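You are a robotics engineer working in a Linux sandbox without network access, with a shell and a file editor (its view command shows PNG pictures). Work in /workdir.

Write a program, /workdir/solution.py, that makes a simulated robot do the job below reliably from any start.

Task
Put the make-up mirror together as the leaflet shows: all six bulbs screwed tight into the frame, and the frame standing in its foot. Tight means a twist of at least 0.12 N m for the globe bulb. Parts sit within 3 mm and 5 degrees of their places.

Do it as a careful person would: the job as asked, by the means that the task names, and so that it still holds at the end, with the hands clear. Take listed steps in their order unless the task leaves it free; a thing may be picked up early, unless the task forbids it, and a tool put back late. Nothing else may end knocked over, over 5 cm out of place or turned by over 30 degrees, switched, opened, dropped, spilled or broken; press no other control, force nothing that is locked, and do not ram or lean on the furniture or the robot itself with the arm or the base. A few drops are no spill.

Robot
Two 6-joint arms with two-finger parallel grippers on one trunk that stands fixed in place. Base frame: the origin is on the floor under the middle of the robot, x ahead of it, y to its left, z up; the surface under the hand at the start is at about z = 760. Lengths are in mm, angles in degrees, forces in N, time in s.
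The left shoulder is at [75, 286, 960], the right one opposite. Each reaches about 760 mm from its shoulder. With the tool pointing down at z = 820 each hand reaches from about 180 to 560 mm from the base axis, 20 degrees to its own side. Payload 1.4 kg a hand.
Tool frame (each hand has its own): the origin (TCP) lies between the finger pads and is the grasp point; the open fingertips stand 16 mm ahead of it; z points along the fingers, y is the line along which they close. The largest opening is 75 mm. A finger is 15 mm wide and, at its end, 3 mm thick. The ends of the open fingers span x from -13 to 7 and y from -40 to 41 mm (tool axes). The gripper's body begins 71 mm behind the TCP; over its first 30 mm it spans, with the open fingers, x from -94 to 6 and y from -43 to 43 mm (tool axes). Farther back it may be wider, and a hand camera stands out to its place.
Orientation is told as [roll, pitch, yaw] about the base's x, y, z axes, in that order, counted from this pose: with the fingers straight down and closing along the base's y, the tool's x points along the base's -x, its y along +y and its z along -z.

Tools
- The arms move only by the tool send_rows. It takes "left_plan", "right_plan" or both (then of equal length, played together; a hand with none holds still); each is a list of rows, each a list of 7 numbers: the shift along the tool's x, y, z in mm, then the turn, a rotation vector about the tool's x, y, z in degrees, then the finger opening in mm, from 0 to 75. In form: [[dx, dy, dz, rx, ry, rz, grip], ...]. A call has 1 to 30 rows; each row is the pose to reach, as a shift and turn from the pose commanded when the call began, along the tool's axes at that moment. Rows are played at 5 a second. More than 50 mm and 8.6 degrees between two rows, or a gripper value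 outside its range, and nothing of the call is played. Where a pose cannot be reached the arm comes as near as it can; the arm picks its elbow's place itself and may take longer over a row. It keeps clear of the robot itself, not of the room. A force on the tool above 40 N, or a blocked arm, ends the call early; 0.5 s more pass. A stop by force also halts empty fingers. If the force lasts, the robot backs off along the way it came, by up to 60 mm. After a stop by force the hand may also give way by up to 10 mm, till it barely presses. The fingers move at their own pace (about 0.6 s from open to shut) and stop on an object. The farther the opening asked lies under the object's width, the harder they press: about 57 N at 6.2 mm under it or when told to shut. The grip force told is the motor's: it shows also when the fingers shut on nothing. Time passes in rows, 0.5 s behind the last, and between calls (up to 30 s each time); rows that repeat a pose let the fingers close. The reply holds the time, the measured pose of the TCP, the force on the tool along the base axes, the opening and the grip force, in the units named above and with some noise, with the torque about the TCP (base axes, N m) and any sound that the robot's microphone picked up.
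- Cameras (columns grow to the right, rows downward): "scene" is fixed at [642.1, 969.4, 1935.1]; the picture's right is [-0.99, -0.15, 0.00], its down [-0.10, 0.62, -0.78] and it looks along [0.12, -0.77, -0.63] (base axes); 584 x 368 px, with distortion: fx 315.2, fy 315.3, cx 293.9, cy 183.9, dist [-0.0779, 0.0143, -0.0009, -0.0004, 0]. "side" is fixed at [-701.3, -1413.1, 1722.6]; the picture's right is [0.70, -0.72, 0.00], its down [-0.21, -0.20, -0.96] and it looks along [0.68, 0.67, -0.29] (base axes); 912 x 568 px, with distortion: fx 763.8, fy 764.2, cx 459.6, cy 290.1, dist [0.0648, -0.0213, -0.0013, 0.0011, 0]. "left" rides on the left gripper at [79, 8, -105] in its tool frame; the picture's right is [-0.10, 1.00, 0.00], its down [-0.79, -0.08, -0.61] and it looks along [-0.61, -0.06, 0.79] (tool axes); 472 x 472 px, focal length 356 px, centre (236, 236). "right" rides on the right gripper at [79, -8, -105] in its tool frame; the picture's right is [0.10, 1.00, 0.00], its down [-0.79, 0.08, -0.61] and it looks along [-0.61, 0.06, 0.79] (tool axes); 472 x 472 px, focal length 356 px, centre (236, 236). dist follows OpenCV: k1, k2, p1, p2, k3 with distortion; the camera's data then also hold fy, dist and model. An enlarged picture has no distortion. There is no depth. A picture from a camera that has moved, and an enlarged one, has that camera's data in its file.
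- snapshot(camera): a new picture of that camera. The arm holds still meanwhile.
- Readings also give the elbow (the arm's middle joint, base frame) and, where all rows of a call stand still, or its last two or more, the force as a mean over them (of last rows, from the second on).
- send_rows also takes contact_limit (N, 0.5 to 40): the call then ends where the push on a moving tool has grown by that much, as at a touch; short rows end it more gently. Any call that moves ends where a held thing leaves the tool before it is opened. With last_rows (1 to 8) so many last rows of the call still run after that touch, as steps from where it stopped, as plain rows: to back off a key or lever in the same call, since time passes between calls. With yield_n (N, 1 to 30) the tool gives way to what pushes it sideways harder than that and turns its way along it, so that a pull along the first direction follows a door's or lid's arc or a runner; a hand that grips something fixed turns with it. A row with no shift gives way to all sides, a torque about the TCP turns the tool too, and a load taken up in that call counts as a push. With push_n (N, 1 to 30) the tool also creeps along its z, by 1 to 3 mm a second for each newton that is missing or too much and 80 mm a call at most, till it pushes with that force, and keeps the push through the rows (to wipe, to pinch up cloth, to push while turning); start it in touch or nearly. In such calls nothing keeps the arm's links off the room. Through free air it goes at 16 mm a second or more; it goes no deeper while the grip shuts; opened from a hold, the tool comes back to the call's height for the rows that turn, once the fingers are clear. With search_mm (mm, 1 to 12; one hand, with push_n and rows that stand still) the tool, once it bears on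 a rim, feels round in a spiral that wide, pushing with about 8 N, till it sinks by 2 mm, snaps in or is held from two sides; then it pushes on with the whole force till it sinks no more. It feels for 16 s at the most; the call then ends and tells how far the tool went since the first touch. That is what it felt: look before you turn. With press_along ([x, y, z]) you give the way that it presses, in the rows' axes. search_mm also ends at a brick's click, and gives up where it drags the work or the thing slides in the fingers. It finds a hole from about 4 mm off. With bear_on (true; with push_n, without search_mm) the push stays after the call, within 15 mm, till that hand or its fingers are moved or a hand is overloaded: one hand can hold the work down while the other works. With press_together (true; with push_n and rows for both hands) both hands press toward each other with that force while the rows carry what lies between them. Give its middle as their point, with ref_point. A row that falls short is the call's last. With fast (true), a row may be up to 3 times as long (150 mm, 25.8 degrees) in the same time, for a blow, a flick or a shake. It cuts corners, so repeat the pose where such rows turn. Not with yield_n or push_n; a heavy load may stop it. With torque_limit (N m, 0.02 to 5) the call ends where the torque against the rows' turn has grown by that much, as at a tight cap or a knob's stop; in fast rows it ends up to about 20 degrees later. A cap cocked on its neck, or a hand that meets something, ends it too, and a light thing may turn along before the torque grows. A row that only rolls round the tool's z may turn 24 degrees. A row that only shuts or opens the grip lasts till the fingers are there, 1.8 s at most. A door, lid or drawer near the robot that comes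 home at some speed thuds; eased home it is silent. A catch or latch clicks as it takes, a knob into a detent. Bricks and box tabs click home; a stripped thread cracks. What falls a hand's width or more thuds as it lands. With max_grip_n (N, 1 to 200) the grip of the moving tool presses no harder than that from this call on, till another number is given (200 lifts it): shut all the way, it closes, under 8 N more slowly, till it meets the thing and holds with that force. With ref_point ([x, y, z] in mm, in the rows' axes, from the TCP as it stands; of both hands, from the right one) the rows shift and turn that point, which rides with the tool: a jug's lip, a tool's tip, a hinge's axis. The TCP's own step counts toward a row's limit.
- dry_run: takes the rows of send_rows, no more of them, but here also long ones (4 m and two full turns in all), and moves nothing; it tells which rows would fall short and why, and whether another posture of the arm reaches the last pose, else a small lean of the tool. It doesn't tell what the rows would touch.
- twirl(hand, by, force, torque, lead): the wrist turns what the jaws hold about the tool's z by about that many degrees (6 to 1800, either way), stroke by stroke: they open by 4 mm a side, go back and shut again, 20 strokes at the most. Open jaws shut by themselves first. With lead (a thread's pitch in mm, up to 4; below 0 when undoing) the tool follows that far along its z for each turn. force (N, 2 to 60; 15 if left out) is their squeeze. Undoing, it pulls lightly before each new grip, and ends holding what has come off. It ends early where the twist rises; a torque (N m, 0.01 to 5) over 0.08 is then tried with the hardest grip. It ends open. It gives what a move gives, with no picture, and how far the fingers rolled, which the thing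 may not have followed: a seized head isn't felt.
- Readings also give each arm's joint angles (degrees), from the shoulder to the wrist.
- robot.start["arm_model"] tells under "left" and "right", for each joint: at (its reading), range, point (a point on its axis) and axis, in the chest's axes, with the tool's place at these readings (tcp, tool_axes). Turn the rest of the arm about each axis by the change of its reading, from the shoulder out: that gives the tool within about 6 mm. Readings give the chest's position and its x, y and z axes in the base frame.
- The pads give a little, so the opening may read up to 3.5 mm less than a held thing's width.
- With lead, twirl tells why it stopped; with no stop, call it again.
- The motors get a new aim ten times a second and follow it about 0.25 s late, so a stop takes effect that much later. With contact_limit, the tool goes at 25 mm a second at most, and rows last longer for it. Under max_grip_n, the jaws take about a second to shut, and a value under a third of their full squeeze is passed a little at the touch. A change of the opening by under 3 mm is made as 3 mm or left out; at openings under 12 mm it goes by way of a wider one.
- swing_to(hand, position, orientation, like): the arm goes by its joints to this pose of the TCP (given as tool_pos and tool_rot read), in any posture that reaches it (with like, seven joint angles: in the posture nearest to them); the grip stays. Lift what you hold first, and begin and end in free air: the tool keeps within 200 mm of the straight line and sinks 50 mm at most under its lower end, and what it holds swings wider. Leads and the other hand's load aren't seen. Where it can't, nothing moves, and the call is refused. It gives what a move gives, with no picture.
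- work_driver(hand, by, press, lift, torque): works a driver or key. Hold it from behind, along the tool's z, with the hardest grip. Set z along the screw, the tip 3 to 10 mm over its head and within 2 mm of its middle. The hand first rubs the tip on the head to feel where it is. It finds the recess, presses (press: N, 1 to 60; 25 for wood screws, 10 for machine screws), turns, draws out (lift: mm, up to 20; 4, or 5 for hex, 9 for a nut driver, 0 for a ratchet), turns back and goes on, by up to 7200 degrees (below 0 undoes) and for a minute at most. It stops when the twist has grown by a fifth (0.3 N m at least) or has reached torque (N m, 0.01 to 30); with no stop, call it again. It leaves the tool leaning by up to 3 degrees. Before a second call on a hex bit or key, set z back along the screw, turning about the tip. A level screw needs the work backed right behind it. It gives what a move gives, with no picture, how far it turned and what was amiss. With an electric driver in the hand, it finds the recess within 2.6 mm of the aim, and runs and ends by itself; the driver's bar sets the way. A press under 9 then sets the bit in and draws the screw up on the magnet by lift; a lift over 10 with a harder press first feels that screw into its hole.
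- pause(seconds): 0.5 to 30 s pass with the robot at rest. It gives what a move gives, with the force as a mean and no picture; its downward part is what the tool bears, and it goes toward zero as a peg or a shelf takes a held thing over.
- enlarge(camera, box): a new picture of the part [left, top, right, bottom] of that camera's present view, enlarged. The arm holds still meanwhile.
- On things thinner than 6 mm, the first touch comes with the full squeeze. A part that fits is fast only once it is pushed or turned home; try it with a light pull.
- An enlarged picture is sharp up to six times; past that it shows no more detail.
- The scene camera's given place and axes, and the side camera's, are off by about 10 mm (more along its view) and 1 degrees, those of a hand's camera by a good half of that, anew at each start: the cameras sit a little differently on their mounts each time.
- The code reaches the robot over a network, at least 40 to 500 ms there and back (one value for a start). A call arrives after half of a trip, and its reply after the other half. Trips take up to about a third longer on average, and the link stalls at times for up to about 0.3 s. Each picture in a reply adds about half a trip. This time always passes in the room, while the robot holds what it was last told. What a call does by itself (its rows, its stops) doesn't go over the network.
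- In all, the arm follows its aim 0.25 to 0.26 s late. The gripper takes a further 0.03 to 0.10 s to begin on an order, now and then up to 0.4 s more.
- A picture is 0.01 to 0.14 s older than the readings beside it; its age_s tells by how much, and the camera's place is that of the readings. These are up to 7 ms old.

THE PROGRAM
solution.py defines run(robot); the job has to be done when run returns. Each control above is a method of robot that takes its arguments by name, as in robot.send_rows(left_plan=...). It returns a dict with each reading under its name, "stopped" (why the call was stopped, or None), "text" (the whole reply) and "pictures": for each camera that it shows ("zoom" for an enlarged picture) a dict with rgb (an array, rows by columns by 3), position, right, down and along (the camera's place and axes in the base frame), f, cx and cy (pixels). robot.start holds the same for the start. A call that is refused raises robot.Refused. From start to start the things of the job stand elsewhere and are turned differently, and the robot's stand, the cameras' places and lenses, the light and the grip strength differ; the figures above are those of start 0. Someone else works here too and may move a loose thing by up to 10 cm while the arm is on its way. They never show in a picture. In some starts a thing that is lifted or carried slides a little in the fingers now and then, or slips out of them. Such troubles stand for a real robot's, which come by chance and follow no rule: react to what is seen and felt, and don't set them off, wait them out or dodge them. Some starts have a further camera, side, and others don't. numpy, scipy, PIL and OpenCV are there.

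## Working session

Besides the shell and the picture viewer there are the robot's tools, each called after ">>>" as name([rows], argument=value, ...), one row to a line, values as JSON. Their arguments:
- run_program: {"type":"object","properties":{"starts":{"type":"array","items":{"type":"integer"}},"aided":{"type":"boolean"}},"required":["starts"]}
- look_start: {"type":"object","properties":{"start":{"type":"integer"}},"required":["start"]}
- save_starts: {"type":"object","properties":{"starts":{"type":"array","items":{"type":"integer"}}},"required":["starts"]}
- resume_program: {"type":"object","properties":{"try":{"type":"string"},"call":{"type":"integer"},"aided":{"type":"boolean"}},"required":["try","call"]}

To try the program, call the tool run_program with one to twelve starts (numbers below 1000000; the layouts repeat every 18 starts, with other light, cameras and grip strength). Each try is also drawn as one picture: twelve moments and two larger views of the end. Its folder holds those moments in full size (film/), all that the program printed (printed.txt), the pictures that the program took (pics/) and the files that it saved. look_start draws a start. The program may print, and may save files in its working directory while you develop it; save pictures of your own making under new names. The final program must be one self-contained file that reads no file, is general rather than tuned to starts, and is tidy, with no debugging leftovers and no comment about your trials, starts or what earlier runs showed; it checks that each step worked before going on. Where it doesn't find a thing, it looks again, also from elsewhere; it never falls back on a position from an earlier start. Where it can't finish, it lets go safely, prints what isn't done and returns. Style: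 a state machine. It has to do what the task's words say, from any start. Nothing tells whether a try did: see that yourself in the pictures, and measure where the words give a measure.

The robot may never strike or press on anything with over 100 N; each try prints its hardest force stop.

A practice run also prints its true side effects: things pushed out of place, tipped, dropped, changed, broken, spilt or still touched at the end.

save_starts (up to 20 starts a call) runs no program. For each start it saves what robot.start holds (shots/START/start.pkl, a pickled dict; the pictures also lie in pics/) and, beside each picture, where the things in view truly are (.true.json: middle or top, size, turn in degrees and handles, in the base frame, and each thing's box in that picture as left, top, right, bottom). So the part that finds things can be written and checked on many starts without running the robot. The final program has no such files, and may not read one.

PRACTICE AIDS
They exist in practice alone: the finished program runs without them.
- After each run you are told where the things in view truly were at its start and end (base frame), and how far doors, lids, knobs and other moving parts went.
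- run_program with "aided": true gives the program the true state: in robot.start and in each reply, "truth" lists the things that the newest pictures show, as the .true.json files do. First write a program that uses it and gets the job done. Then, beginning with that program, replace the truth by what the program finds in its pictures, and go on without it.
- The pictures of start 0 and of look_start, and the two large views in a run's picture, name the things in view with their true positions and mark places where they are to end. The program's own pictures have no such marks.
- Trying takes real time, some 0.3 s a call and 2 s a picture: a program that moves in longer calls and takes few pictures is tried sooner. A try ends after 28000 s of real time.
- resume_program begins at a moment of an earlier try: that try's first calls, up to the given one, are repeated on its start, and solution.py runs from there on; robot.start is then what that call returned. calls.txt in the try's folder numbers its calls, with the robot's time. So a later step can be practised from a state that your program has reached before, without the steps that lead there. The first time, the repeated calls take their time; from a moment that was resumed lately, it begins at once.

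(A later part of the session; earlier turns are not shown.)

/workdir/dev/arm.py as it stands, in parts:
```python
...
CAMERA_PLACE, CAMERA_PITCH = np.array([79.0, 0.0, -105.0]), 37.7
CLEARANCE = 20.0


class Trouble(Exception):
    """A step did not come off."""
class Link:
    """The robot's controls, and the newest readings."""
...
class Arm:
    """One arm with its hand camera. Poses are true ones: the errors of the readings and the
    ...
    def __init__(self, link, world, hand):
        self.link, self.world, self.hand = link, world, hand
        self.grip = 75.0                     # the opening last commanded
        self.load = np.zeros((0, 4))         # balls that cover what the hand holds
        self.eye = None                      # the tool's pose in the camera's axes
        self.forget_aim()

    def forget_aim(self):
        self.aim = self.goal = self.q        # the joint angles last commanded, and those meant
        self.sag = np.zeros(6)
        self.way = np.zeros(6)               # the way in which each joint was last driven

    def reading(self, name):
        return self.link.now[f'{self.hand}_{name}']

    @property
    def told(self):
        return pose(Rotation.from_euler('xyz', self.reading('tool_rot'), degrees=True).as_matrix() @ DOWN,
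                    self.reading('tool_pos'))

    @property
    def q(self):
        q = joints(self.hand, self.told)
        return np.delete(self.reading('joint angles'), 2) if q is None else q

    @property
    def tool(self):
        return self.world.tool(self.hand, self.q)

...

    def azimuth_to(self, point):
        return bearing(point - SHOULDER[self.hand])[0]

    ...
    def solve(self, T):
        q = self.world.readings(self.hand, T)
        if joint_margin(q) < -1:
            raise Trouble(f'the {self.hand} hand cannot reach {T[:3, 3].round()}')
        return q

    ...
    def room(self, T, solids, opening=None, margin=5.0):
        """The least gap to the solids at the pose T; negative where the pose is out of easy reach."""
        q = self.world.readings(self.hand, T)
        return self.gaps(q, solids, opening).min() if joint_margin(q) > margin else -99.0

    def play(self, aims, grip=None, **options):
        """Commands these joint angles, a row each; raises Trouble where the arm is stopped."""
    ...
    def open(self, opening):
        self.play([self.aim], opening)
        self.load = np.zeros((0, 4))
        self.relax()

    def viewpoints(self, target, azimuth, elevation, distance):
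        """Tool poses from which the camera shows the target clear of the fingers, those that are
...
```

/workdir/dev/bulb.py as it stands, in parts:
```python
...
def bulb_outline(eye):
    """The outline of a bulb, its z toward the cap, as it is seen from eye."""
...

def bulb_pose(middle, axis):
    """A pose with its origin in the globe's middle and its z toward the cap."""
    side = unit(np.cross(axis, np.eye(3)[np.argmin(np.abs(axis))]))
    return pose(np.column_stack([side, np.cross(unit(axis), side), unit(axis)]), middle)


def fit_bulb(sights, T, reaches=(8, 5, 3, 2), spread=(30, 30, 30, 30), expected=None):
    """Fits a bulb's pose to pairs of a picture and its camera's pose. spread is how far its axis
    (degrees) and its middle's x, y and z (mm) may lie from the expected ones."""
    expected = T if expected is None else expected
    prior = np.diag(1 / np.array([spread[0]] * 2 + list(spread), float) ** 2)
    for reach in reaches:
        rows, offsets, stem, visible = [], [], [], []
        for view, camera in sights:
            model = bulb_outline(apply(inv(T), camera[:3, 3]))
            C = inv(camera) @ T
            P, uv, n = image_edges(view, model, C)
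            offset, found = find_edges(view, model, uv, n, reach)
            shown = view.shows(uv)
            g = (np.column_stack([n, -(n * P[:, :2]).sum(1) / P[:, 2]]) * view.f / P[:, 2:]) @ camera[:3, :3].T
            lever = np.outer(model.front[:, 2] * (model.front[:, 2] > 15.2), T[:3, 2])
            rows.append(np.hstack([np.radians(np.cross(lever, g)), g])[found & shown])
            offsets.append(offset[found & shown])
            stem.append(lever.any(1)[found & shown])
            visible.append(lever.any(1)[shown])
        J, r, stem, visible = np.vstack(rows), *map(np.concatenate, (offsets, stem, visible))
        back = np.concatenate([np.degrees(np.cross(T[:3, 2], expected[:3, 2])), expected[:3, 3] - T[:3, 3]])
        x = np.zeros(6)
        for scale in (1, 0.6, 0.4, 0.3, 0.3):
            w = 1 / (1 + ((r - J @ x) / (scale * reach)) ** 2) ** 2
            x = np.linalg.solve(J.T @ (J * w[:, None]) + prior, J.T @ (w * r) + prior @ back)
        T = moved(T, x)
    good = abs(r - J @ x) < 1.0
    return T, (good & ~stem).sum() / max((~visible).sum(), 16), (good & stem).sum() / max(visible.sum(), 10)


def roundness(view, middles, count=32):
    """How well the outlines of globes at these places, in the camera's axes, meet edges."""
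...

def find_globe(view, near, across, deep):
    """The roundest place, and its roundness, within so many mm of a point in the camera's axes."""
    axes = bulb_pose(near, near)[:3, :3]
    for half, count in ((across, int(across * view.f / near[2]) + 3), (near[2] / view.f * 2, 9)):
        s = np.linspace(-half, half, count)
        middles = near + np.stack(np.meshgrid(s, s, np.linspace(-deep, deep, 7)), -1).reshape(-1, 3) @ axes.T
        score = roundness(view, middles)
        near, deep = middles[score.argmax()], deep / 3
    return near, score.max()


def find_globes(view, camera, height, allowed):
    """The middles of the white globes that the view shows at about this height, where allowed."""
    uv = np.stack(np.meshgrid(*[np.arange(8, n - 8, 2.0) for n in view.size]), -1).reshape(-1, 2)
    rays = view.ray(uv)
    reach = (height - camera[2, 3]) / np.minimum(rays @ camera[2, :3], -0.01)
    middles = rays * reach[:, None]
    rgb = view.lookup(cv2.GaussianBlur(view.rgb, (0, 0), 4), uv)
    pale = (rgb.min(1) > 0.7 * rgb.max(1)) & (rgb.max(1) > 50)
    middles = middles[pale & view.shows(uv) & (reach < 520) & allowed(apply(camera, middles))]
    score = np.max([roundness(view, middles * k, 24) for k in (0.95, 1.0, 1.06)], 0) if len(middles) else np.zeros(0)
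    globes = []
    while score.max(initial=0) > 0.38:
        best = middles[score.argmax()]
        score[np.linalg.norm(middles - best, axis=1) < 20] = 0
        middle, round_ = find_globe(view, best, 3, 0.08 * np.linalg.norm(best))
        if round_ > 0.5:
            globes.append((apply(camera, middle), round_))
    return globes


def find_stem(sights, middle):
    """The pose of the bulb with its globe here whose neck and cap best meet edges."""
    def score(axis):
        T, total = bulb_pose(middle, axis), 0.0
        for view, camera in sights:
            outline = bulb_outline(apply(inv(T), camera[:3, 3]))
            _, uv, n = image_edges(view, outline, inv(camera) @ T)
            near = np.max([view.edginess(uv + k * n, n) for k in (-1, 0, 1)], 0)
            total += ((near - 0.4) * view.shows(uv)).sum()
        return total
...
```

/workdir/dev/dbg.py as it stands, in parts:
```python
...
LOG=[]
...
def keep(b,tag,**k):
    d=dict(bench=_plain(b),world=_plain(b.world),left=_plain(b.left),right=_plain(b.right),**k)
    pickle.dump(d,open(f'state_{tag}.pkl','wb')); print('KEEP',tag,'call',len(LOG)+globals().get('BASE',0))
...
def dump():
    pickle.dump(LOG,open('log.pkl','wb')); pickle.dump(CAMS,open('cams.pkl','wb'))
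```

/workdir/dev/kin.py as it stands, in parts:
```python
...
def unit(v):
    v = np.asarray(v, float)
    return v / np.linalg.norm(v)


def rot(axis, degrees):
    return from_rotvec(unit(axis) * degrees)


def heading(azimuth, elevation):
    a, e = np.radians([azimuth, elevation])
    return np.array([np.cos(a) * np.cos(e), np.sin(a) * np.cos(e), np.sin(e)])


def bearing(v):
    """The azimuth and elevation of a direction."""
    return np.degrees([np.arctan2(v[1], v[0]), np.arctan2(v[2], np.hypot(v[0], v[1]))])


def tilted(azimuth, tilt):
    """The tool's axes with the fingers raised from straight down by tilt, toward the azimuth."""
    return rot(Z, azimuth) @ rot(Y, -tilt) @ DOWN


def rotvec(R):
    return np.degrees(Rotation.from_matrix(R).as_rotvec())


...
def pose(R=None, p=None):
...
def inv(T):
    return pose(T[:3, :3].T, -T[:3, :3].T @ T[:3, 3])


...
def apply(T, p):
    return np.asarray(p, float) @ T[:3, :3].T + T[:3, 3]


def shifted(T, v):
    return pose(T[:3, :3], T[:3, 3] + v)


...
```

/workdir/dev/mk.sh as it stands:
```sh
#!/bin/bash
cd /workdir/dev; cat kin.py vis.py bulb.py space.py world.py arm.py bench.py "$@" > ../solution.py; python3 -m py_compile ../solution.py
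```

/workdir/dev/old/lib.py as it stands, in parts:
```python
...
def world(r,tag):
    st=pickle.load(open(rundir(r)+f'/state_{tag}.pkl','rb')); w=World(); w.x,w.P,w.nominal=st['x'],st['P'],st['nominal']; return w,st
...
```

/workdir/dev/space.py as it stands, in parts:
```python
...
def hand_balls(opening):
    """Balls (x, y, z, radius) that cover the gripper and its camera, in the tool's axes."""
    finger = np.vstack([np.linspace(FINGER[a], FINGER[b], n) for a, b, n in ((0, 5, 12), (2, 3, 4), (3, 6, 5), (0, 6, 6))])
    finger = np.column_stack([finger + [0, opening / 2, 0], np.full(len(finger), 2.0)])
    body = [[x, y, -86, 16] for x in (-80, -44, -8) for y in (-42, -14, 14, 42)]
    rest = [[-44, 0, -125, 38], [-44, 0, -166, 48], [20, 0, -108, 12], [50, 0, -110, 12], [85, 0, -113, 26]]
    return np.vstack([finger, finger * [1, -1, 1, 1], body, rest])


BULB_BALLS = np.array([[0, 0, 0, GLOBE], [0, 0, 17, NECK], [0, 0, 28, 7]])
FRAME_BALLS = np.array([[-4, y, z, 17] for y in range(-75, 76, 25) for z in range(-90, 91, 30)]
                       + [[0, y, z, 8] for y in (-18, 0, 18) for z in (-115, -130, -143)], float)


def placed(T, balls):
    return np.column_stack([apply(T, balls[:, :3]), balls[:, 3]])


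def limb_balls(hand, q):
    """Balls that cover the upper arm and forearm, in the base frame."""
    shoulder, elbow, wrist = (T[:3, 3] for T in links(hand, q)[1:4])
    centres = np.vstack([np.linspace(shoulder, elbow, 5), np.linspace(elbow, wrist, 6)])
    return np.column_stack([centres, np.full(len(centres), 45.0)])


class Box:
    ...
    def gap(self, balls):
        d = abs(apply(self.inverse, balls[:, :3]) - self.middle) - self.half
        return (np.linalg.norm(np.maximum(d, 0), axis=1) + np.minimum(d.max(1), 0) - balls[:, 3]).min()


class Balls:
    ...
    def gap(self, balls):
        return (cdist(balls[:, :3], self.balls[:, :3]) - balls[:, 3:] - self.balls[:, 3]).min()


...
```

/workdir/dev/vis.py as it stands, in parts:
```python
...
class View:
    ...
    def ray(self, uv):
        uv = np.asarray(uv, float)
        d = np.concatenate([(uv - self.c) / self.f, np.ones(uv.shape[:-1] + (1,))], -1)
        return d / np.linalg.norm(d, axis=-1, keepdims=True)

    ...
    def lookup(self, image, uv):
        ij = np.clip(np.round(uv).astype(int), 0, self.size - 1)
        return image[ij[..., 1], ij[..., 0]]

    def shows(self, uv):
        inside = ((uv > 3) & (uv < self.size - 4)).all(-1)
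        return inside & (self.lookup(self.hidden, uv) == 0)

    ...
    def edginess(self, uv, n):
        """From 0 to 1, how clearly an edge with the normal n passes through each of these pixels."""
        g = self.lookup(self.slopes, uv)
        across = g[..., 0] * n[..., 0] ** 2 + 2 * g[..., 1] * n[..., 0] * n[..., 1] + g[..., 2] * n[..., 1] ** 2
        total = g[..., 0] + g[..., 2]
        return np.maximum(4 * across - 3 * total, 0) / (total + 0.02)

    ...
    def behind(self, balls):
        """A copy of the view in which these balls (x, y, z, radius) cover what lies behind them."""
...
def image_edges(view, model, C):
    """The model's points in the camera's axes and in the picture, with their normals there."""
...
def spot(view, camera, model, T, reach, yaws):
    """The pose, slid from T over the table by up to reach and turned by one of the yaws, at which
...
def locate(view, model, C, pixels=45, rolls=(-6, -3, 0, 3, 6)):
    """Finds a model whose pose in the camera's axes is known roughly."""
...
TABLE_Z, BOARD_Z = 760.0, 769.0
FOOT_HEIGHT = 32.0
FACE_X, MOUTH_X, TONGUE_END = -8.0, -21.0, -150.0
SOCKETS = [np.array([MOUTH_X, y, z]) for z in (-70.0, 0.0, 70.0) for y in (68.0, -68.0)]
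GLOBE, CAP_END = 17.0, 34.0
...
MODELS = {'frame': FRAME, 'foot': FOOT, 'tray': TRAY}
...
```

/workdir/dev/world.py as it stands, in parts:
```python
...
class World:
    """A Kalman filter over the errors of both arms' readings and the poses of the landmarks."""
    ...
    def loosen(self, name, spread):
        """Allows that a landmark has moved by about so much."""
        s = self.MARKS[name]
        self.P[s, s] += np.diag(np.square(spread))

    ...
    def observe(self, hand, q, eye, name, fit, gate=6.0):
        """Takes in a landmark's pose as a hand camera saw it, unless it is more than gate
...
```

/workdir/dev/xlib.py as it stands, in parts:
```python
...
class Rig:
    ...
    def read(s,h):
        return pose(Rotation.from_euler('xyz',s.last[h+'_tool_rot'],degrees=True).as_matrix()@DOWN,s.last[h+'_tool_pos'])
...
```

View /workdir/tmp/a.png

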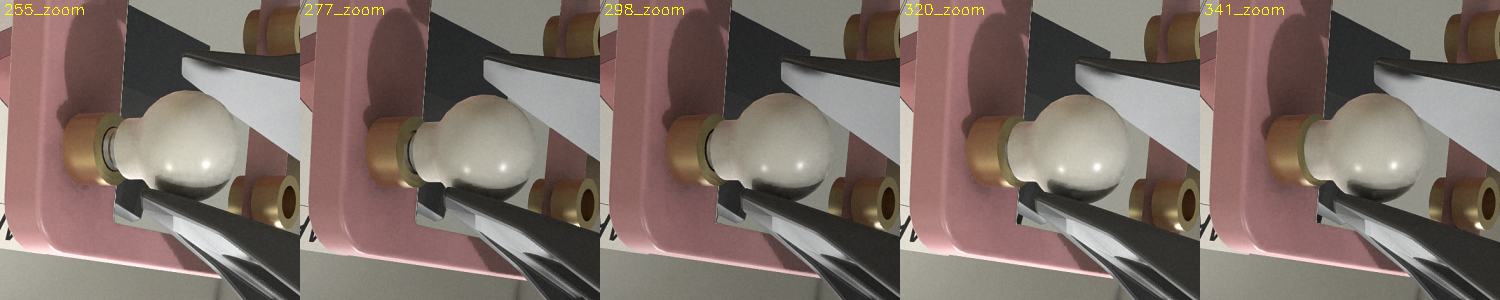

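```bash
cd /workdir/dev
python3 - <<'P'
s=open('bulb.py').read()
a=s.index('def bulb_pose'); b=s.index('def fit_bulb')
s=s[:a]+'''def bulb_pose(middle, axis):
    """A pose with its origin in the globe's middle, its z toward the cap and its y level."""
    side = unit(np.cross(Z, unit(axis)) + 1e-9 * Y)
    return pose(np.column_stack([np.cross(side, unit(axis)), side, unit(axis)]), middle)


'''+s[b:]
a=s.index('def find_globe(')
s=s[:a]+'''def find_globe(view, near, across, deep):
    """The middle of the globe within so many mm of a point in the camera's axes, or None."""
    axes = bulb_pose(near, near)[:3, :3]
    for half, count in ((across, int(across * view.f / near[2]) + 3), (near[2] / view.f * 2, 9)):
        s = np.linspace(-half, half, count)
        middles = near + np.stack(np.meshgrid(s, s, np.linspace(-deep, deep, 7)), -1).reshape(-1, 3) @ axes.T
        score = roundness(view, middles)
        near, deep = middles[score.argmax()], deep / 3
    if score.max() < 0.5:
        return None
    return fit_bulb([(view, pose())], bulb_pose(near, near), (2, 2, 1.5), (0.1, 3, 3, 3))[0][:3, 3]


def spot_globes(view, camera, height, allowed):
    """Places at about this height, where allowed, that look like white globes; the roundest first."""
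    uv = np.stack(np.meshgrid(*[np.arange(8, n - 8, 2.0) for n in view.size]), -1).reshape(-1, 2)
    rays = view.ray(uv)
    reach = (height - camera[2, 3]) / np.minimum(rays @ camera[2, :3], -0.01)
    middles = rays * reach[:, None]
    rgb = view.lookup(cv2.GaussianBlur(view.rgb, (0, 0), 4), uv)
    pale = (rgb.min(1) > 0.7 * rgb.max(1)) & (rgb.max(1) > 50)
    middles = middles[pale & view.shows(uv) & (reach < 520) & allowed(apply(camera, middles))]
    score = np.max([roundness(view, middles * k, 24) for k in (0.95, 1.0, 1.06)], 0) if len(middles) else np.zeros(0)
    places = []
    while score.max(initial=0) > 0.38:
        best = middles[score.argmax()]
        score[np.linalg.norm(middles - best, axis=1) < 20] = 0
        if find_globe(view, best, 3, 0.08 * np.linalg.norm(best)) is not None:
            places.append(apply(camera, best))
    return places


def crossing(cameras, middles):
    """The point that the cameras see at these places; their directions count more than the distances."""
    points = [apply(camera, middle) for camera, middle in zip(cameras, middles)]
    rays = [unit(point - camera[:3, 3]) for camera, point in zip(cameras, points)]
    weights = [np.eye(3) - 0.9 * np.outer(ray, ray) for ray in rays]
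    return np.linalg.solve(sum(weights), sum(w @ point for w, point in zip(weights, points)))


def find_stem(sights, middle, axes):
    """The pose of the bulb with its globe here and about one of these axes that best fits the
    pictures, and the share of its neck's and cap's outline that they bear out."""
    def score(axis):
        T, total = bulb_pose(middle, axis), 0.0
        for view, camera in sights:
            outline = bulb_outline(apply(inv(T), camera[:3, 3]))
            _, uv, n = image_edges(view, outline, inv(camera) @ T)
            slack = view.f / np.linalg.norm(middle - camera[:3, 3]) * 0.7
            near = np.max([view.edginess(uv + k * n, n) for k in (-slack, 0, slack)], 0)
            total += ((near - 0.4) * view.shows(uv)).sum()
        return total

    best = sorted(axes, key=score)[-3:]
    fits = [fit_bulb(sights, bulb_pose(middle, axis), (4, 3, 2, 2), (8, 0.3, 0.3, 0.3)) for axis in best]
    T, _, share = max(fits, key=lambda fit: score(fit[0][:3, 2]))
    return bulb_pose(middle, T[:3, 2]), share


ALL_AXES = [-Z] + [heading(a, e) for e, step in ((35, 15), (17, 10), (0, 10), (-20, 10), (-42, 15), (-68, 30))
                   for a in range(0, 360, step)]
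'''
open('bulb.py','w').write(s)

s=open('space.py').read()
s=s.replace('''body = [[x, y, -86, 16]''','''body = [[x, y, -86, 19]''').replace('[85, 0, -113, 26]]','[85, 0, -113, 30]]')
open('space.py','w').write(s)

s=open('arm.py').read()
s=s.replace('''        self.load = np.zeros((0, 4))         # balls that cover what the hand holds
''','''        self.holds, self.held = None, None   # what the hand holds, and its pose in the tool's axes
''')
s=s.replace('''    def azimuth_to(self''','''    @property
    def load(self):
        """Balls that cover what the hand holds, in the tool's axes."""
        return placed(self.held, SHAPES[self.holds]) if self.holds else np.zeros((0, 4))

    def azimuth_to(self''')
s=s.replace('''        self.play([self.aim], opening)
        self.load = np.zeros((0, 4))
''','''        self.holds = None
        self.play([self.aim], opening)
''')
open('arm.py','w').write(s)
s=open('space.py').read()
s=s.replace('''for z in (-115, -130, -143)], float)
''','''for z in (-115, -130, -143)], float)
SHAPES = {'bulb': BULB_BALLS, 'frame': FRAME_BALLS}
''')
open('space.py','w').write(s)
P
cat > bench.py <<'P'


# ---------------------------------------------------------------- looking at the table

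LYING = np.column_stack([-Z, X, -Y])          # the frame on its back, its tongue to the left
STANDING = pose(p=(0, 0, 157.5))              # the frame in the foot's axes
TRAY_TOP = 18.0
RESTING = {'tray': pose(p=(0, 0, BOARD_Z)), 'foot': pose(p=(0, 0, BOARD_Z)), 'frame': pose(LYING, (0, 0, 812))}
ON_THE_BOARD = [0.2, 0.2, 10, 60, 60, 0.5]    # how far a thing's turn and shift are open when it lies flat
ANYHOW = [8, 8, 10, 60, 60, 15]
WOBBLE = [1, 1, 0.7, 2, 2, 0.7]
TRUNK = Box(pose(), (-200, -200, 0), (70, 200, 2000))
SCAN = [(-80, 330), (60, 330), (60, 150), (-80, 150), (-80, -30), (60, -30),
        (-80, 480), (60, 480), (190, 350), (-80, -200), (60, -200), (-80, -400), (60, -400)]


class Bench:
    """What is known of the things on the table, and the ways of looking at them."""

    def __init__(self, robot):
        self.link, self.world = Link(robot), World()
        self.left, self.right = Arm(self.link, self.world, 'left'), Arm(self.link, self.world, 'right')
        self.loose = []          # poses of the bulbs that lie about
        self.fitted = set()      # the sockets that hold a bulb

    def other(self, arm):
        return self.right if arm is self.left else self.left

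    def mark(self, name):
        return self.world.mark(name)

    def furniture(self):
        if 'tray' not in self.world.nominal:
            return [Box(pose(), (150, -2000, 0), (2000, 2000, 840)), Box(pose(), (490, -2000, 0), (2000, 2000, 1030))]
        board = self.board
        return [TRUNK, Box(board, (-175, -2000, -700), (2000, 2000, TABLE_Z - BOARD_Z)),
                Box(board, (-125, -400, -9), (125, 400, 0)),
                Box(board, (-95, -370, 0), (95, -150, 35)),                                  # the frame's rests
                Box(board @ pose(rot(Y, 17), (128, 0, -9)), (0, -212, 0), (250, 212, 285)),  # the leaflet
                Box(self.mark('tray'), (-64, -95, 0), (64, 95, TRAY_TOP))]

    @property
    def board(self):
        return self.mark('tray') @ pose(p=(0, -230, 0))

    def mirror(self, F=None, fitted=None):
        """The foot and, unless a hand holds it, the frame with its bulbs; or with the frame at F."""
        solids = []
        if 'foot' in self.world.nominal:
            solids.append(Box(self.mark('foot'), (-45, -70, 0), (45, 70, FOOT_HEIGHT)))
        if F is None and 'frame' in self.world.nominal and self.right.holds != 'frame':
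            F = self.mark('frame')
        if F is not None:
            collars = np.array([[*socket + 7 * X, 13] for socket in SOCKETS])
            solids += [Box(F, (FACE_X, -90, -105), (8, 90, 105)), Box(F, (-6, -25, TONGUE_END), (6, 25, 0)),
                       Balls(placed(F, np.vstack([collars, fitted_balls(self.fitted if fitted is None else fitted)])))]
        return solids

    def strays(self, but=None):
        return [Balls(placed(B, BULB_BALLS)) for B in self.loose if B is not but]

    def solids(self, arm):
        """All that the arm has to keep clear of."""
        other = self.other(arm)
        return self.furniture() + self.mirror() + self.strays() + [Balls(other.balls(other.q), ARM_GAP)]

    def travel(self, arm, T, **options):
        arm.travel(T, self.solids(arm), **options)

    def park(self, arm):
        """Takes the arm up and out to its own side."""
        T = pose(tilted(0, 25), (330, 390 if arm is self.left else -390, 1030))
        if np.linalg.norm(arm.tool[:3, 3] - T[:3, 3]) > 40:
            self.travel(arm, T)

    def look_at(self, arm, target, distance, azimuth, elevation, shunned=(), blockers=()):
        """Turns the arm's camera on the target and takes a picture."""
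        solids = self.solids(arm) + list(shunned)
        for T in arm.viewpoints(target, azimuth, elevation, distance):
            sight = np.column_stack([np.linspace(target, apply(T, CAMERA_PLACE), 30)[3:], np.full(27, 5.0)])
            if arm.room(T, solids) > CLEARANCE + 5 and all(blocker.gap(sight) > 0 for blocker in blockers):
                self.travel(arm, T)
                return arm.view()
        raise Trouble(f'the {arm.hand} camera gets no view of {target.round()}')

    def covered(self, arm, view, name):
        """The view with all that may cover a landmark marked in it."""
        balls = [placed(B, BULB_BALLS) for B in self.loose]
        for each in (self.left, self.right):
            if each is not arm:
                balls.append(placed(each.tool, hand_balls(round(each.opening))))
            if each.holds != name:
                balls.append(placed(each.tool, each.load))
        if 'frame' in self.world.nominal and self.right.holds != 'frame':
            balls.append(placed(self.mark('frame'), fitted_balls(self.fitted) if name == 'frame' else FRAME_BALLS))
        return view.behind(placed(inv(arm.camera), np.vstack(balls)))

    def match(self, arm, view, name, T=None, pixels=45):
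        """The fit of a landmark that the view shows close to its known pose, or to T; else None."""
        C = inv(arm.camera) @ (self.mark(name) if T is None else T)
        view = self.covered(arm, view, name)
        P, uv, _ = image_edges(view, MODELS[name], C)
        if (view.shows(uv) & (P[:, 2] > 20)).sum() < 50:
            return None
        fit = locate(view, MODELS[name], C, pixels)
        return fit if fit.share > 0.42 and fit.count > 35 else None

    def confirm(self, arm, view, name):
        """Takes in the view of a landmark that may have shifted a little; returns the fit."""
        fit = self.match(arm, view, name)
        self.world.loosen(name, WOBBLE if name == 'frame' else [0, 0, 0.5, 1.5, 1.5, 0])
        if not fit or self.world.observe(arm.hand, arm.q, arm.eye, name, fit, 8) > 8:
            raise Trouble(f'the {name} is not where it was')
        return fit

    def glance(self, arm, view):
        """Takes in the tray and the foot, where the view happens to show them."""
        for name in ('tray', 'foot'):
            fit = self.match(arm, view, name, pixels=15)
            if fit and fit.share > 0.6:
                self.world.observe(arm.hand, arm.q, arm.eye, name, fit, 5)

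    def discover(self, arm, name, places):
        """Looks at these places in turn until a landmark that lies on the table shows."""
        for place in places:
            T = shifted(RESTING[name], (*place[:2], 0))
            view = self.look_at(arm, T[:3, 3], 430, 0.4 * arm.azimuth_to(T[:3, 3]), -62)
            C = inv(arm.camera) @ spot(view, arm.camera, MODELS[name], T, 220, range(-36, 37, 6))
            fit = locate(view, MODELS[name], C, pixels=12)
            if fit.share > 0.5 and fit.count > 0.3 * len(MODELS[name].front):
                if name not in self.world.nominal or self.world.observe(arm.hand, arm.q, arm.eye, name, fit, 6) > 6:
                    seen = arm.camera @ fit.C
                    turn = rot(Z, rotvec(seen[:3, :3] @ T[:3, :3].T)[2])
                    self.world.place(name, pose(turn @ T[:3, :3], (*seen[:2, 3], T[2, 3])),
                                     ANYHOW if name == 'frame' else ON_THE_BOARD)
                    self.world.observe(arm.hand, arm.q, arm.eye, name, fit, 9)
                return
        raise Trouble(f'the {name} is not to be seen')

    def inspect(self, arm, near):
        """The pose of the bulb that lies near this point, seen from above and from its side; or None."""
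        views, joints_at, middles = [], [], []
        azimuth, elevation, across = 0.6 * arm.azimuth_to(near), -80, 22
        for _ in range(2):
            others = [Balls(placed(B, BULB_BALLS)) for B in self.loose if np.linalg.norm(B[:3, 3] - near) > 25]
            view = self.look_at(arm, near, 215, azimuth, elevation, blockers=self.mirror() + others)
            self.glance(arm, view)
            middle = find_globe(view, apply(inv(arm.camera), near), across, 18)
            if middle is None:
                return None
            views, joints_at, middles = [*views, view], [*joints_at, arm.q], [*middles, middle]
            cameras = [self.world.tool(arm.hand, q) @ inv(arm.eye) for q in joints_at]
            near = crossing(cameras, middles)
            sights = [(v, shifted(c, near - apply(c, m))) for v, c, m in zip(views, cameras, middles)]
            B, share = find_stem(sights, near, ALL_AXES)
            aside = (bearing(B[:3, 2])[0] - azimuth) % 180 - 90
            azimuth, elevation, across = azimuth + np.clip(aside, -55, 55), -42, 14
        return B if share > 0.2 else None

    def may_hold_bulb(self, points):
        """Whether each of these points lies over the open table, off the frame and the known bulbs."""
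        x, y, _ = apply(inv(self.board), points).T
        allowed = (x > -185) & (x < np.where(abs(y) < 225, 125, 260)) & (abs(y) < 600)
        allowed &= (abs(apply(inv(self.mark('frame')), points)) > (45, 100, 115)).any(1)
        for B in self.loose:
            allowed &= np.linalg.norm(points[:, :2] - B[:2, 3], axis=1) > 22
        return allowed

    def scan(self):
        """Looks over the table till all the bulbs that aren't in the frame are known."""
        self.loose = []
        for x, y in SCAN:
            if len(self.loose) + len(self.fitted) >= len(SOCKETS):
                return
            arm, target = self.left if y > -100 else self.right, apply(self.board, (x, y, GLOBE))
            self.park(self.other(arm))
            view = self.look_at(arm, target, 310, 0.4 * arm.azimuth_to(target), -72)
            self.glance(arm, view)
            for near in spot_globes(view, arm.camera, BOARD_Z + 21, self.may_hold_bulb):
                B = self.inspect(arm, near) if self.may_hold_bulb(near[None])[0] else None
                if B is not None and all(np.linalg.norm(B[:3, 3] - known[:3, 3]) > 20 for known in self.loose):
                    self.loose.append(B)
P
python3 - <<'P'
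s=open('space.py').read()
s=s.replace('''def limb_balls''','''def fitted_balls(sockets):
    """Balls that cover the bulbs in these sockets, in the frame's axes."""
    return np.array([ball for k in sockets for ball in placed(bulb_pose(SOCKETS[k] - 24 * X, X), BULB_BALLS)]).reshape(-1, 4)


def limb_balls''')
open('space.py','w').write(s)
s=open('arm.py').read()
s=s.replace('''CLEARANCE = 20.0
''','''CLEARANCE = 20.0
ARM_GAP = 36.0                                               # the robot keeps its arms this far apart
''')
open('arm.py','w').write(s)
P
cat > e16.py <<'P'
def run(robot):
    b=Bench(robot); L,R=b.left,b.right
    try:
        for a in(L,R): a.view(); b.park(a)
        b.discover(L,'tray',[(465,210),(380,300),(560,120),(560,300),(380,120)])
        b.discover(L,'tray',[b.mark('tray')[:3,3]])
        b.discover(L,'foot',[apply(b.board,(60,0,0))])
        b.park(L)
        b.discover(R,'foot',[b.mark('foot')[:3,3]])
        b.discover(R,'frame',[apply(b.board,(0,-250,0))])
        _i=b.inspect; I=[]
        def insp(arm,near):
            B=_i(arm,near); I.append((len(LOG),near,B)); return B
        b.inspect=insp
        b.scan()
        print(len(b.loose),'bulbs',len(I),'inspected')
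    finally: keep(b,'end',I=I); dump()
P
./mk.sh dbg.py e16.py
```

```text
(no output)
```

>>> run_program(starts=[0,1,2,3,4,5], aided=true)

```text
start 0: the program ran to its end; ended at 99 s after 48 calls; force stops 0; side effects: none; picture: runs/025_start0/film.png
truly, at the start (base frame, mm): pink mirror frame middle [415.0, -308.0, 818.0], turned 180.0 degrees; globe bulb middle [417.0, 321.0, 782.0], turned 10.0 degrees; globe bulb middle [315.0, 122.0, 783.0], turned -58.0 degrees; globe bulb middle [320.0, 279.0, 785.0], turned 38.0 degrees; globe bulb middle [499.0, 134.0, 783.0], turned 52.0 degrees; globe bulb middle [381.0, -57.0, 786.0], turned 96.0 degrees; globe bulb middle [317.0, -59.0, 786.0], turned -93.0 degrees; mirror kit board middle [415.0, -70.0, 782.0], turned -90.0 degrees; pink mirror foot middle [475.0, -70.0, 785.0], turned -90.0 degrees; mirror kit leaflet middle [643.0, -70.0, 893.0], turned -90.0 degrees
truly, at the end (base frame, mm): pink mirror frame middle [415.0, -308.0, 818.0], turned 180.0 degrees; globe bulb middle [417.0, 321.0, 782.0], turned 10.0 degrees; globe bulb middle [315.0, 122.0, 783.0], turned -58.0 degrees; globe bulb middle [320.0, 279.0, 785.0], turned 38.0 degrees; globe bulb middle [499.0, 134.0, 783.0], turned 52.0 degrees; globe bulb middle [381.0, -57.0, 786.0], turned 96.0 degrees; globe bulb middle [317.0, -59.0, 786.0], turned -93.0 degrees; mirror kit board middle [415.0, -70.0, 782.0], turned -90.0 degrees; pink mirror foot middle [475.0, -70.0, 785.0], turned -90.0 degrees; mirror kit leaflet middle [643.0, -70.0, 893.0], turned -90.0 degrees
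6 bulbs 6 inspected
KEEP end call 48

start 1: the program ran to its end; ended at 116 s after 48 calls; force stops 0; side effects: none; picture: runs/025_start1/film.png
truly, at the start (base frame, mm): pink mirror frame middle [465.0, -208.0, 818.0], turned -180.0 degrees; globe bulb middle [436.0, 370.0, 783.0], turned 168.0 degrees; globe bulb middle [357.0, 102.0, 783.0], turned -78.0 degrees; globe bulb middle [378.0, 31.0, 786.0], turned -14.0 degrees; globe bulb middle [546.0, 335.0, 789.0], turned -28.0 degrees; globe bulb middle [450.0, -1.0, 786.0], turned -77.0 degrees; globe bulb middle [558.0, 180.0, 783.0], turned 67.0 degrees; mirror kit board middle [465.0, 30.0, 782.0], turned -90.0 degrees; pink mirror foot middle [525.0, 30.0, 785.0], turned -90.0 degrees
truly, at the end (base frame, mm): pink mirror frame middle [465.0, -208.0, 818.0], turned -180.0 degrees; globe bulb middle [436.0, 370.0, 783.0], turned 168.0 degrees; globe bulb middle [357.0, 102.0, 783.0], turned -78.0 degrees; globe bulb middle [378.0, 31.0, 786.0], turned -14.0 degrees; globe bulb middle [546.0, 335.0, 789.0], turned -28.0 degrees; globe bulb middle [450.0, -1.0, 786.0], turned -77.0 degrees; globe bulb middle [558.0, 180.0, 783.0], turned 67.0 degrees; mirror kit board middle [465.0, 30.0, 782.0], turned -90.0 degrees; pink mirror foot middle [525.0, 30.0, 785.0], turned -90.0 degrees; mirror kit leaflet middle [693.0, 30.0, 893.0], turned -90.0 degrees; blusher brush middle [864.0, -71.0, 833.0], turned -89.0 degrees
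  obs #20 left tray share 0.64 n 93 d 4.1 off [ 1.41 -0.69  1.51  3.8   1.74 -1.54] res [ 1.26  0.19 -1.52]
  obs #34 left foot share 0.78 n 100 d 4.0 off [ 0.34 -3.5   0.53  2.34  2.63  0.26] res [ 1.79  0.42 -0.41]
6 bulbs 6 inspected
KEEP end call 48

start 2: the program ran to its end; ended at 115 s after 50 calls; force stops 0; side effects: none; picture: runs/025_start2/film.png
truly, at the start (base frame, mm): pink mirror frame middle [515.0, -208.0, 818.0], turned 180.0 degrees; globe bulb middle [404.0, 41.0, 783.0], turned -90.0 degrees; globe bulb middle [500.0, 386.0, 783.0], turned 53.0 degrees; globe bulb middle [400.0, 176.0, 785.0], turned 44.0 degrees; globe bulb middle [427.0, 316.0, 785.0], turned -50.0 degrees; globe bulb middle [477.0, 58.0, 786.0], turned -58.0 degrees; globe bulb middle [460.0, 130.0, 786.0], turned 111.0 degrees; mirror kit board middle [515.0, 30.0, 782.0], turned -90.0 degrees; pink mirror foot middle [575.0, 30.0, 785.0], turned -90.0 degrees
truly, at the end (base frame, mm): pink mirror frame middle [515.0, -208.0, 818.0], turned 180.0 degrees; globe bulb middle [404.0, 41.0, 783.0], turned -90.0 degrees; globe bulb middle [400.0, 176.0, 785.0], turned 44.0 degrees; globe bulb middle [427.0, 316.0, 785.0], turned -50.0 degrees; globe bulb middle [477.0, 58.0, 786.0], turned -58.0 degrees; globe bulb middle [460.0, 130.0, 786.0], turned 111.0 degrees; mirror kit board middle [515.0, 30.0, 782.0], turned -90.0 degrees; pink mirror foot middle [575.0, 30.0, 785.0], turned -90.0 degrees; mirror kit leaflet middle [743.0, 30.0, 893.0], turned -90.0 degrees; slim lipstick cap middle [886.0, 7.0, 828.0], turned 170.0 degrees; eye pencil middle [869.0, -68.0, 835.0], turned -89.0 degrees
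  obs #48 left tray share 0.82 n 47 d 4.1 off [ 3.45  3.91  0.83 -0.39 -2.6   7.45] res [-2.41 -0.59  6.32]
6 bulbs 7 inspected
KEEP end call 50

start 3: the program ran to its end; ended at 114 s after 52 calls; force stops 0; side effects: none; picture: runs/025_start3/film.png
truly, at the start (base frame, mm): pink mirror frame middle [515.0, -258.0, 818.0], turned 180.0 degrees; globe bulb middle [558.0, 357.0, 783.0], turned 19.0 degrees; globe bulb middle [401.0, 206.0, 782.0], turned 135.0 degrees; globe bulb middle [404.0, 143.0, 786.0], turned 98.0 degrees; globe bulb middle [397.0, 262.0, 786.0], turned -136.0 degrees; globe bulb middle [455.0, -84.0, 786.0], turned 95.0 degrees; globe bulb middle [437.0, 73.0, 786.0], turned 96.0 degrees; mirror kit board middle [515.0, -20.0, 782.0], turned -90.0 degrees; pink mirror foot middle [575.0, -20.0, 785.0], turned -90.0 degrees
truly, at the end (base frame, mm): pink mirror frame middle [515.0, -258.0, 818.0], turned 180.0 degrees; globe bulb middle [558.0, 357.0, 783.0], turned 19.0 degrees; globe bulb middle [401.0, 206.0, 782.0], turned 135.0 degrees; globe bulb middle [404.0, 143.0, 786.0], turned 98.0 degrees; globe bulb middle [397.0, 262.0, 786.0], turned -136.0 degrees; globe bulb middle [455.0, -84.0, 786.0], turned 95.0 degrees; globe bulb middle [437.0, 73.0, 786.0], turned 96.0 degrees; mirror kit board middle [515.0, -20.0, 782.0], turned -90.0 degrees; pink mirror foot middle [575.0, -20.0, 785.0], turned -90.0 degrees; mirror kit leaflet middle [743.0, -20.0, 893.0], turned -90.0 degrees; eye pencil middle [869.0, -118.0, 835.0], turned -89.0 degrees; slim lipstick cap middle [886.0, -43.0, 828.0], turned 170.0 degrees; lipstick cap middle [887.0, -19.0, 816.0], turned 172.0 degrees; lipstick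 cap middle [888.0, 6.0, 806.0], turned 174.0 degrees; lip crayon middle [894.0, -117.0, 827.0], turned -91.0 degrees
6 bulbs 7 inspected
KEEP end call 52

start 4: the program ran to its end; ended at 111 s after 48 calls; force stops 0; side effects: none; picture: runs/025_start4/film.png
truly, at the start (base frame, mm): pink mirror frame middle [515.0, -208.0, 818.0], turned -180.0 degrees; globe bulb middle [445.0, 398.0, 783.0], turned 57.0 degrees; globe bulb middle [574.0, 365.0, 783.0], turned 4.0 degrees; globe bulb middle [409.0, 159.0, 786.0], turned 76.0 degrees; globe bulb middle [398.0, 42.0, 786.0], turned -23.0 degrees; globe bulb middle [400.0, 295.0, 785.0], turned -78.0 degrees; globe bulb middle [618.0, 157.0, 783.0], turned -5.0 degrees; mirror kit board middle [515.0, 30.0, 782.0], turned -90.0 degrees; pink mirror foot middle [575.0, 30.0, 785.0], turned -90.0 degrees
truly, at the end (base frame, mm): pink mirror frame middle [515.0, -208.0, 818.0], turned -180.0 degrees; globe bulb middle [445.0, 398.0, 783.0], turned 57.0 degrees; globe bulb middle [574.0, 365.0, 783.0], turned 4.0 degrees; globe bulb middle [409.0, 159.0, 786.0], turned 76.0 degrees; globe bulb middle [398.0, 42.0, 786.0], turned -23.0 degrees; globe bulb middle [400.0, 295.0, 785.0], turned -78.0 degrees; globe bulb middle [618.0, 157.0, 783.0], turned -5.0 degrees; mirror kit board middle [515.0, 30.0, 782.0], turned -90.0 degrees; pink mirror foot middle [575.0, 30.0, 785.0], turned -90.0 degrees; mirror kit leaflet middle [743.0, 30.0, 893.0], turned -90.0 degrees
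  obs #26 left tray share 0.79 n 109 d 4.5 off [-0.06 -1.44  0.42  7.72 -1.45 -3.85] res [ 5.21 -0.83 -3.45]
6 bulbs 6 inspected
KEEP end call 48

start 5: the program ran to its end; ended at 104 s after 48 calls; force stops 0; side effects: none; picture: runs/025_start5/film.png
truly, at the start (base frame, mm): pink mirror frame middle [465.0, -358.0, 818.0], turned 180.0 degrees; globe bulb middle [413.0, 266.0, 783.0], turned 155.0 degrees; globe bulb middle [351.0, 146.0, 783.0], turned -58.0 degrees; globe bulb middle [401.0, -138.0, 785.0], turned -38.0 degrees; globe bulb middle [399.0, -39.0, 786.0], turned -114.0 degrees; globe bulb middle [353.0, 41.0, 786.0], turned 78.0 degrees; globe bulb middle [545.0, 75.0, 783.0], turned -74.0 degrees; mirror kit board middle [465.0, -120.0, 782.0], turned -90.0 degrees; pink mirror foot middle [525.0, -120.0, 785.0], turned -90.0 degrees; mirror kit leaflet middle [693.0, -120.0, 893.0], turned -90.0 degrees
truly, at the end (base frame, mm): pink mirror frame middle [465.0, -358.0, 818.0], turned 180.0 degrees; globe bulb middle [413.0, 266.0, 783.0], turned 155.0 degrees; globe bulb middle [351.0, 146.0, 783.0], turned -58.0 degrees; globe bulb middle [401.0, -138.0, 785.0], turned -38.0 degrees; globe bulb middle [399.0, -39.0, 786.0], turned -114.0 degrees; globe bulb middle [353.0, 41.0, 786.0], turned 78.0 degrees; globe bulb middle [545.0, 75.0, 783.0], turned -74.0 degrees; mirror kit board middle [465.0, -120.0, 782.0], turned -90.0 degrees; pink mirror foot middle [525.0, -120.0, 785.0], turned -90.0 degrees; mirror kit leaflet middle [693.0, -120.0, 893.0], turned -90.0 degrees
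6 bulbs 6 inspected
KEEP end call 48
```

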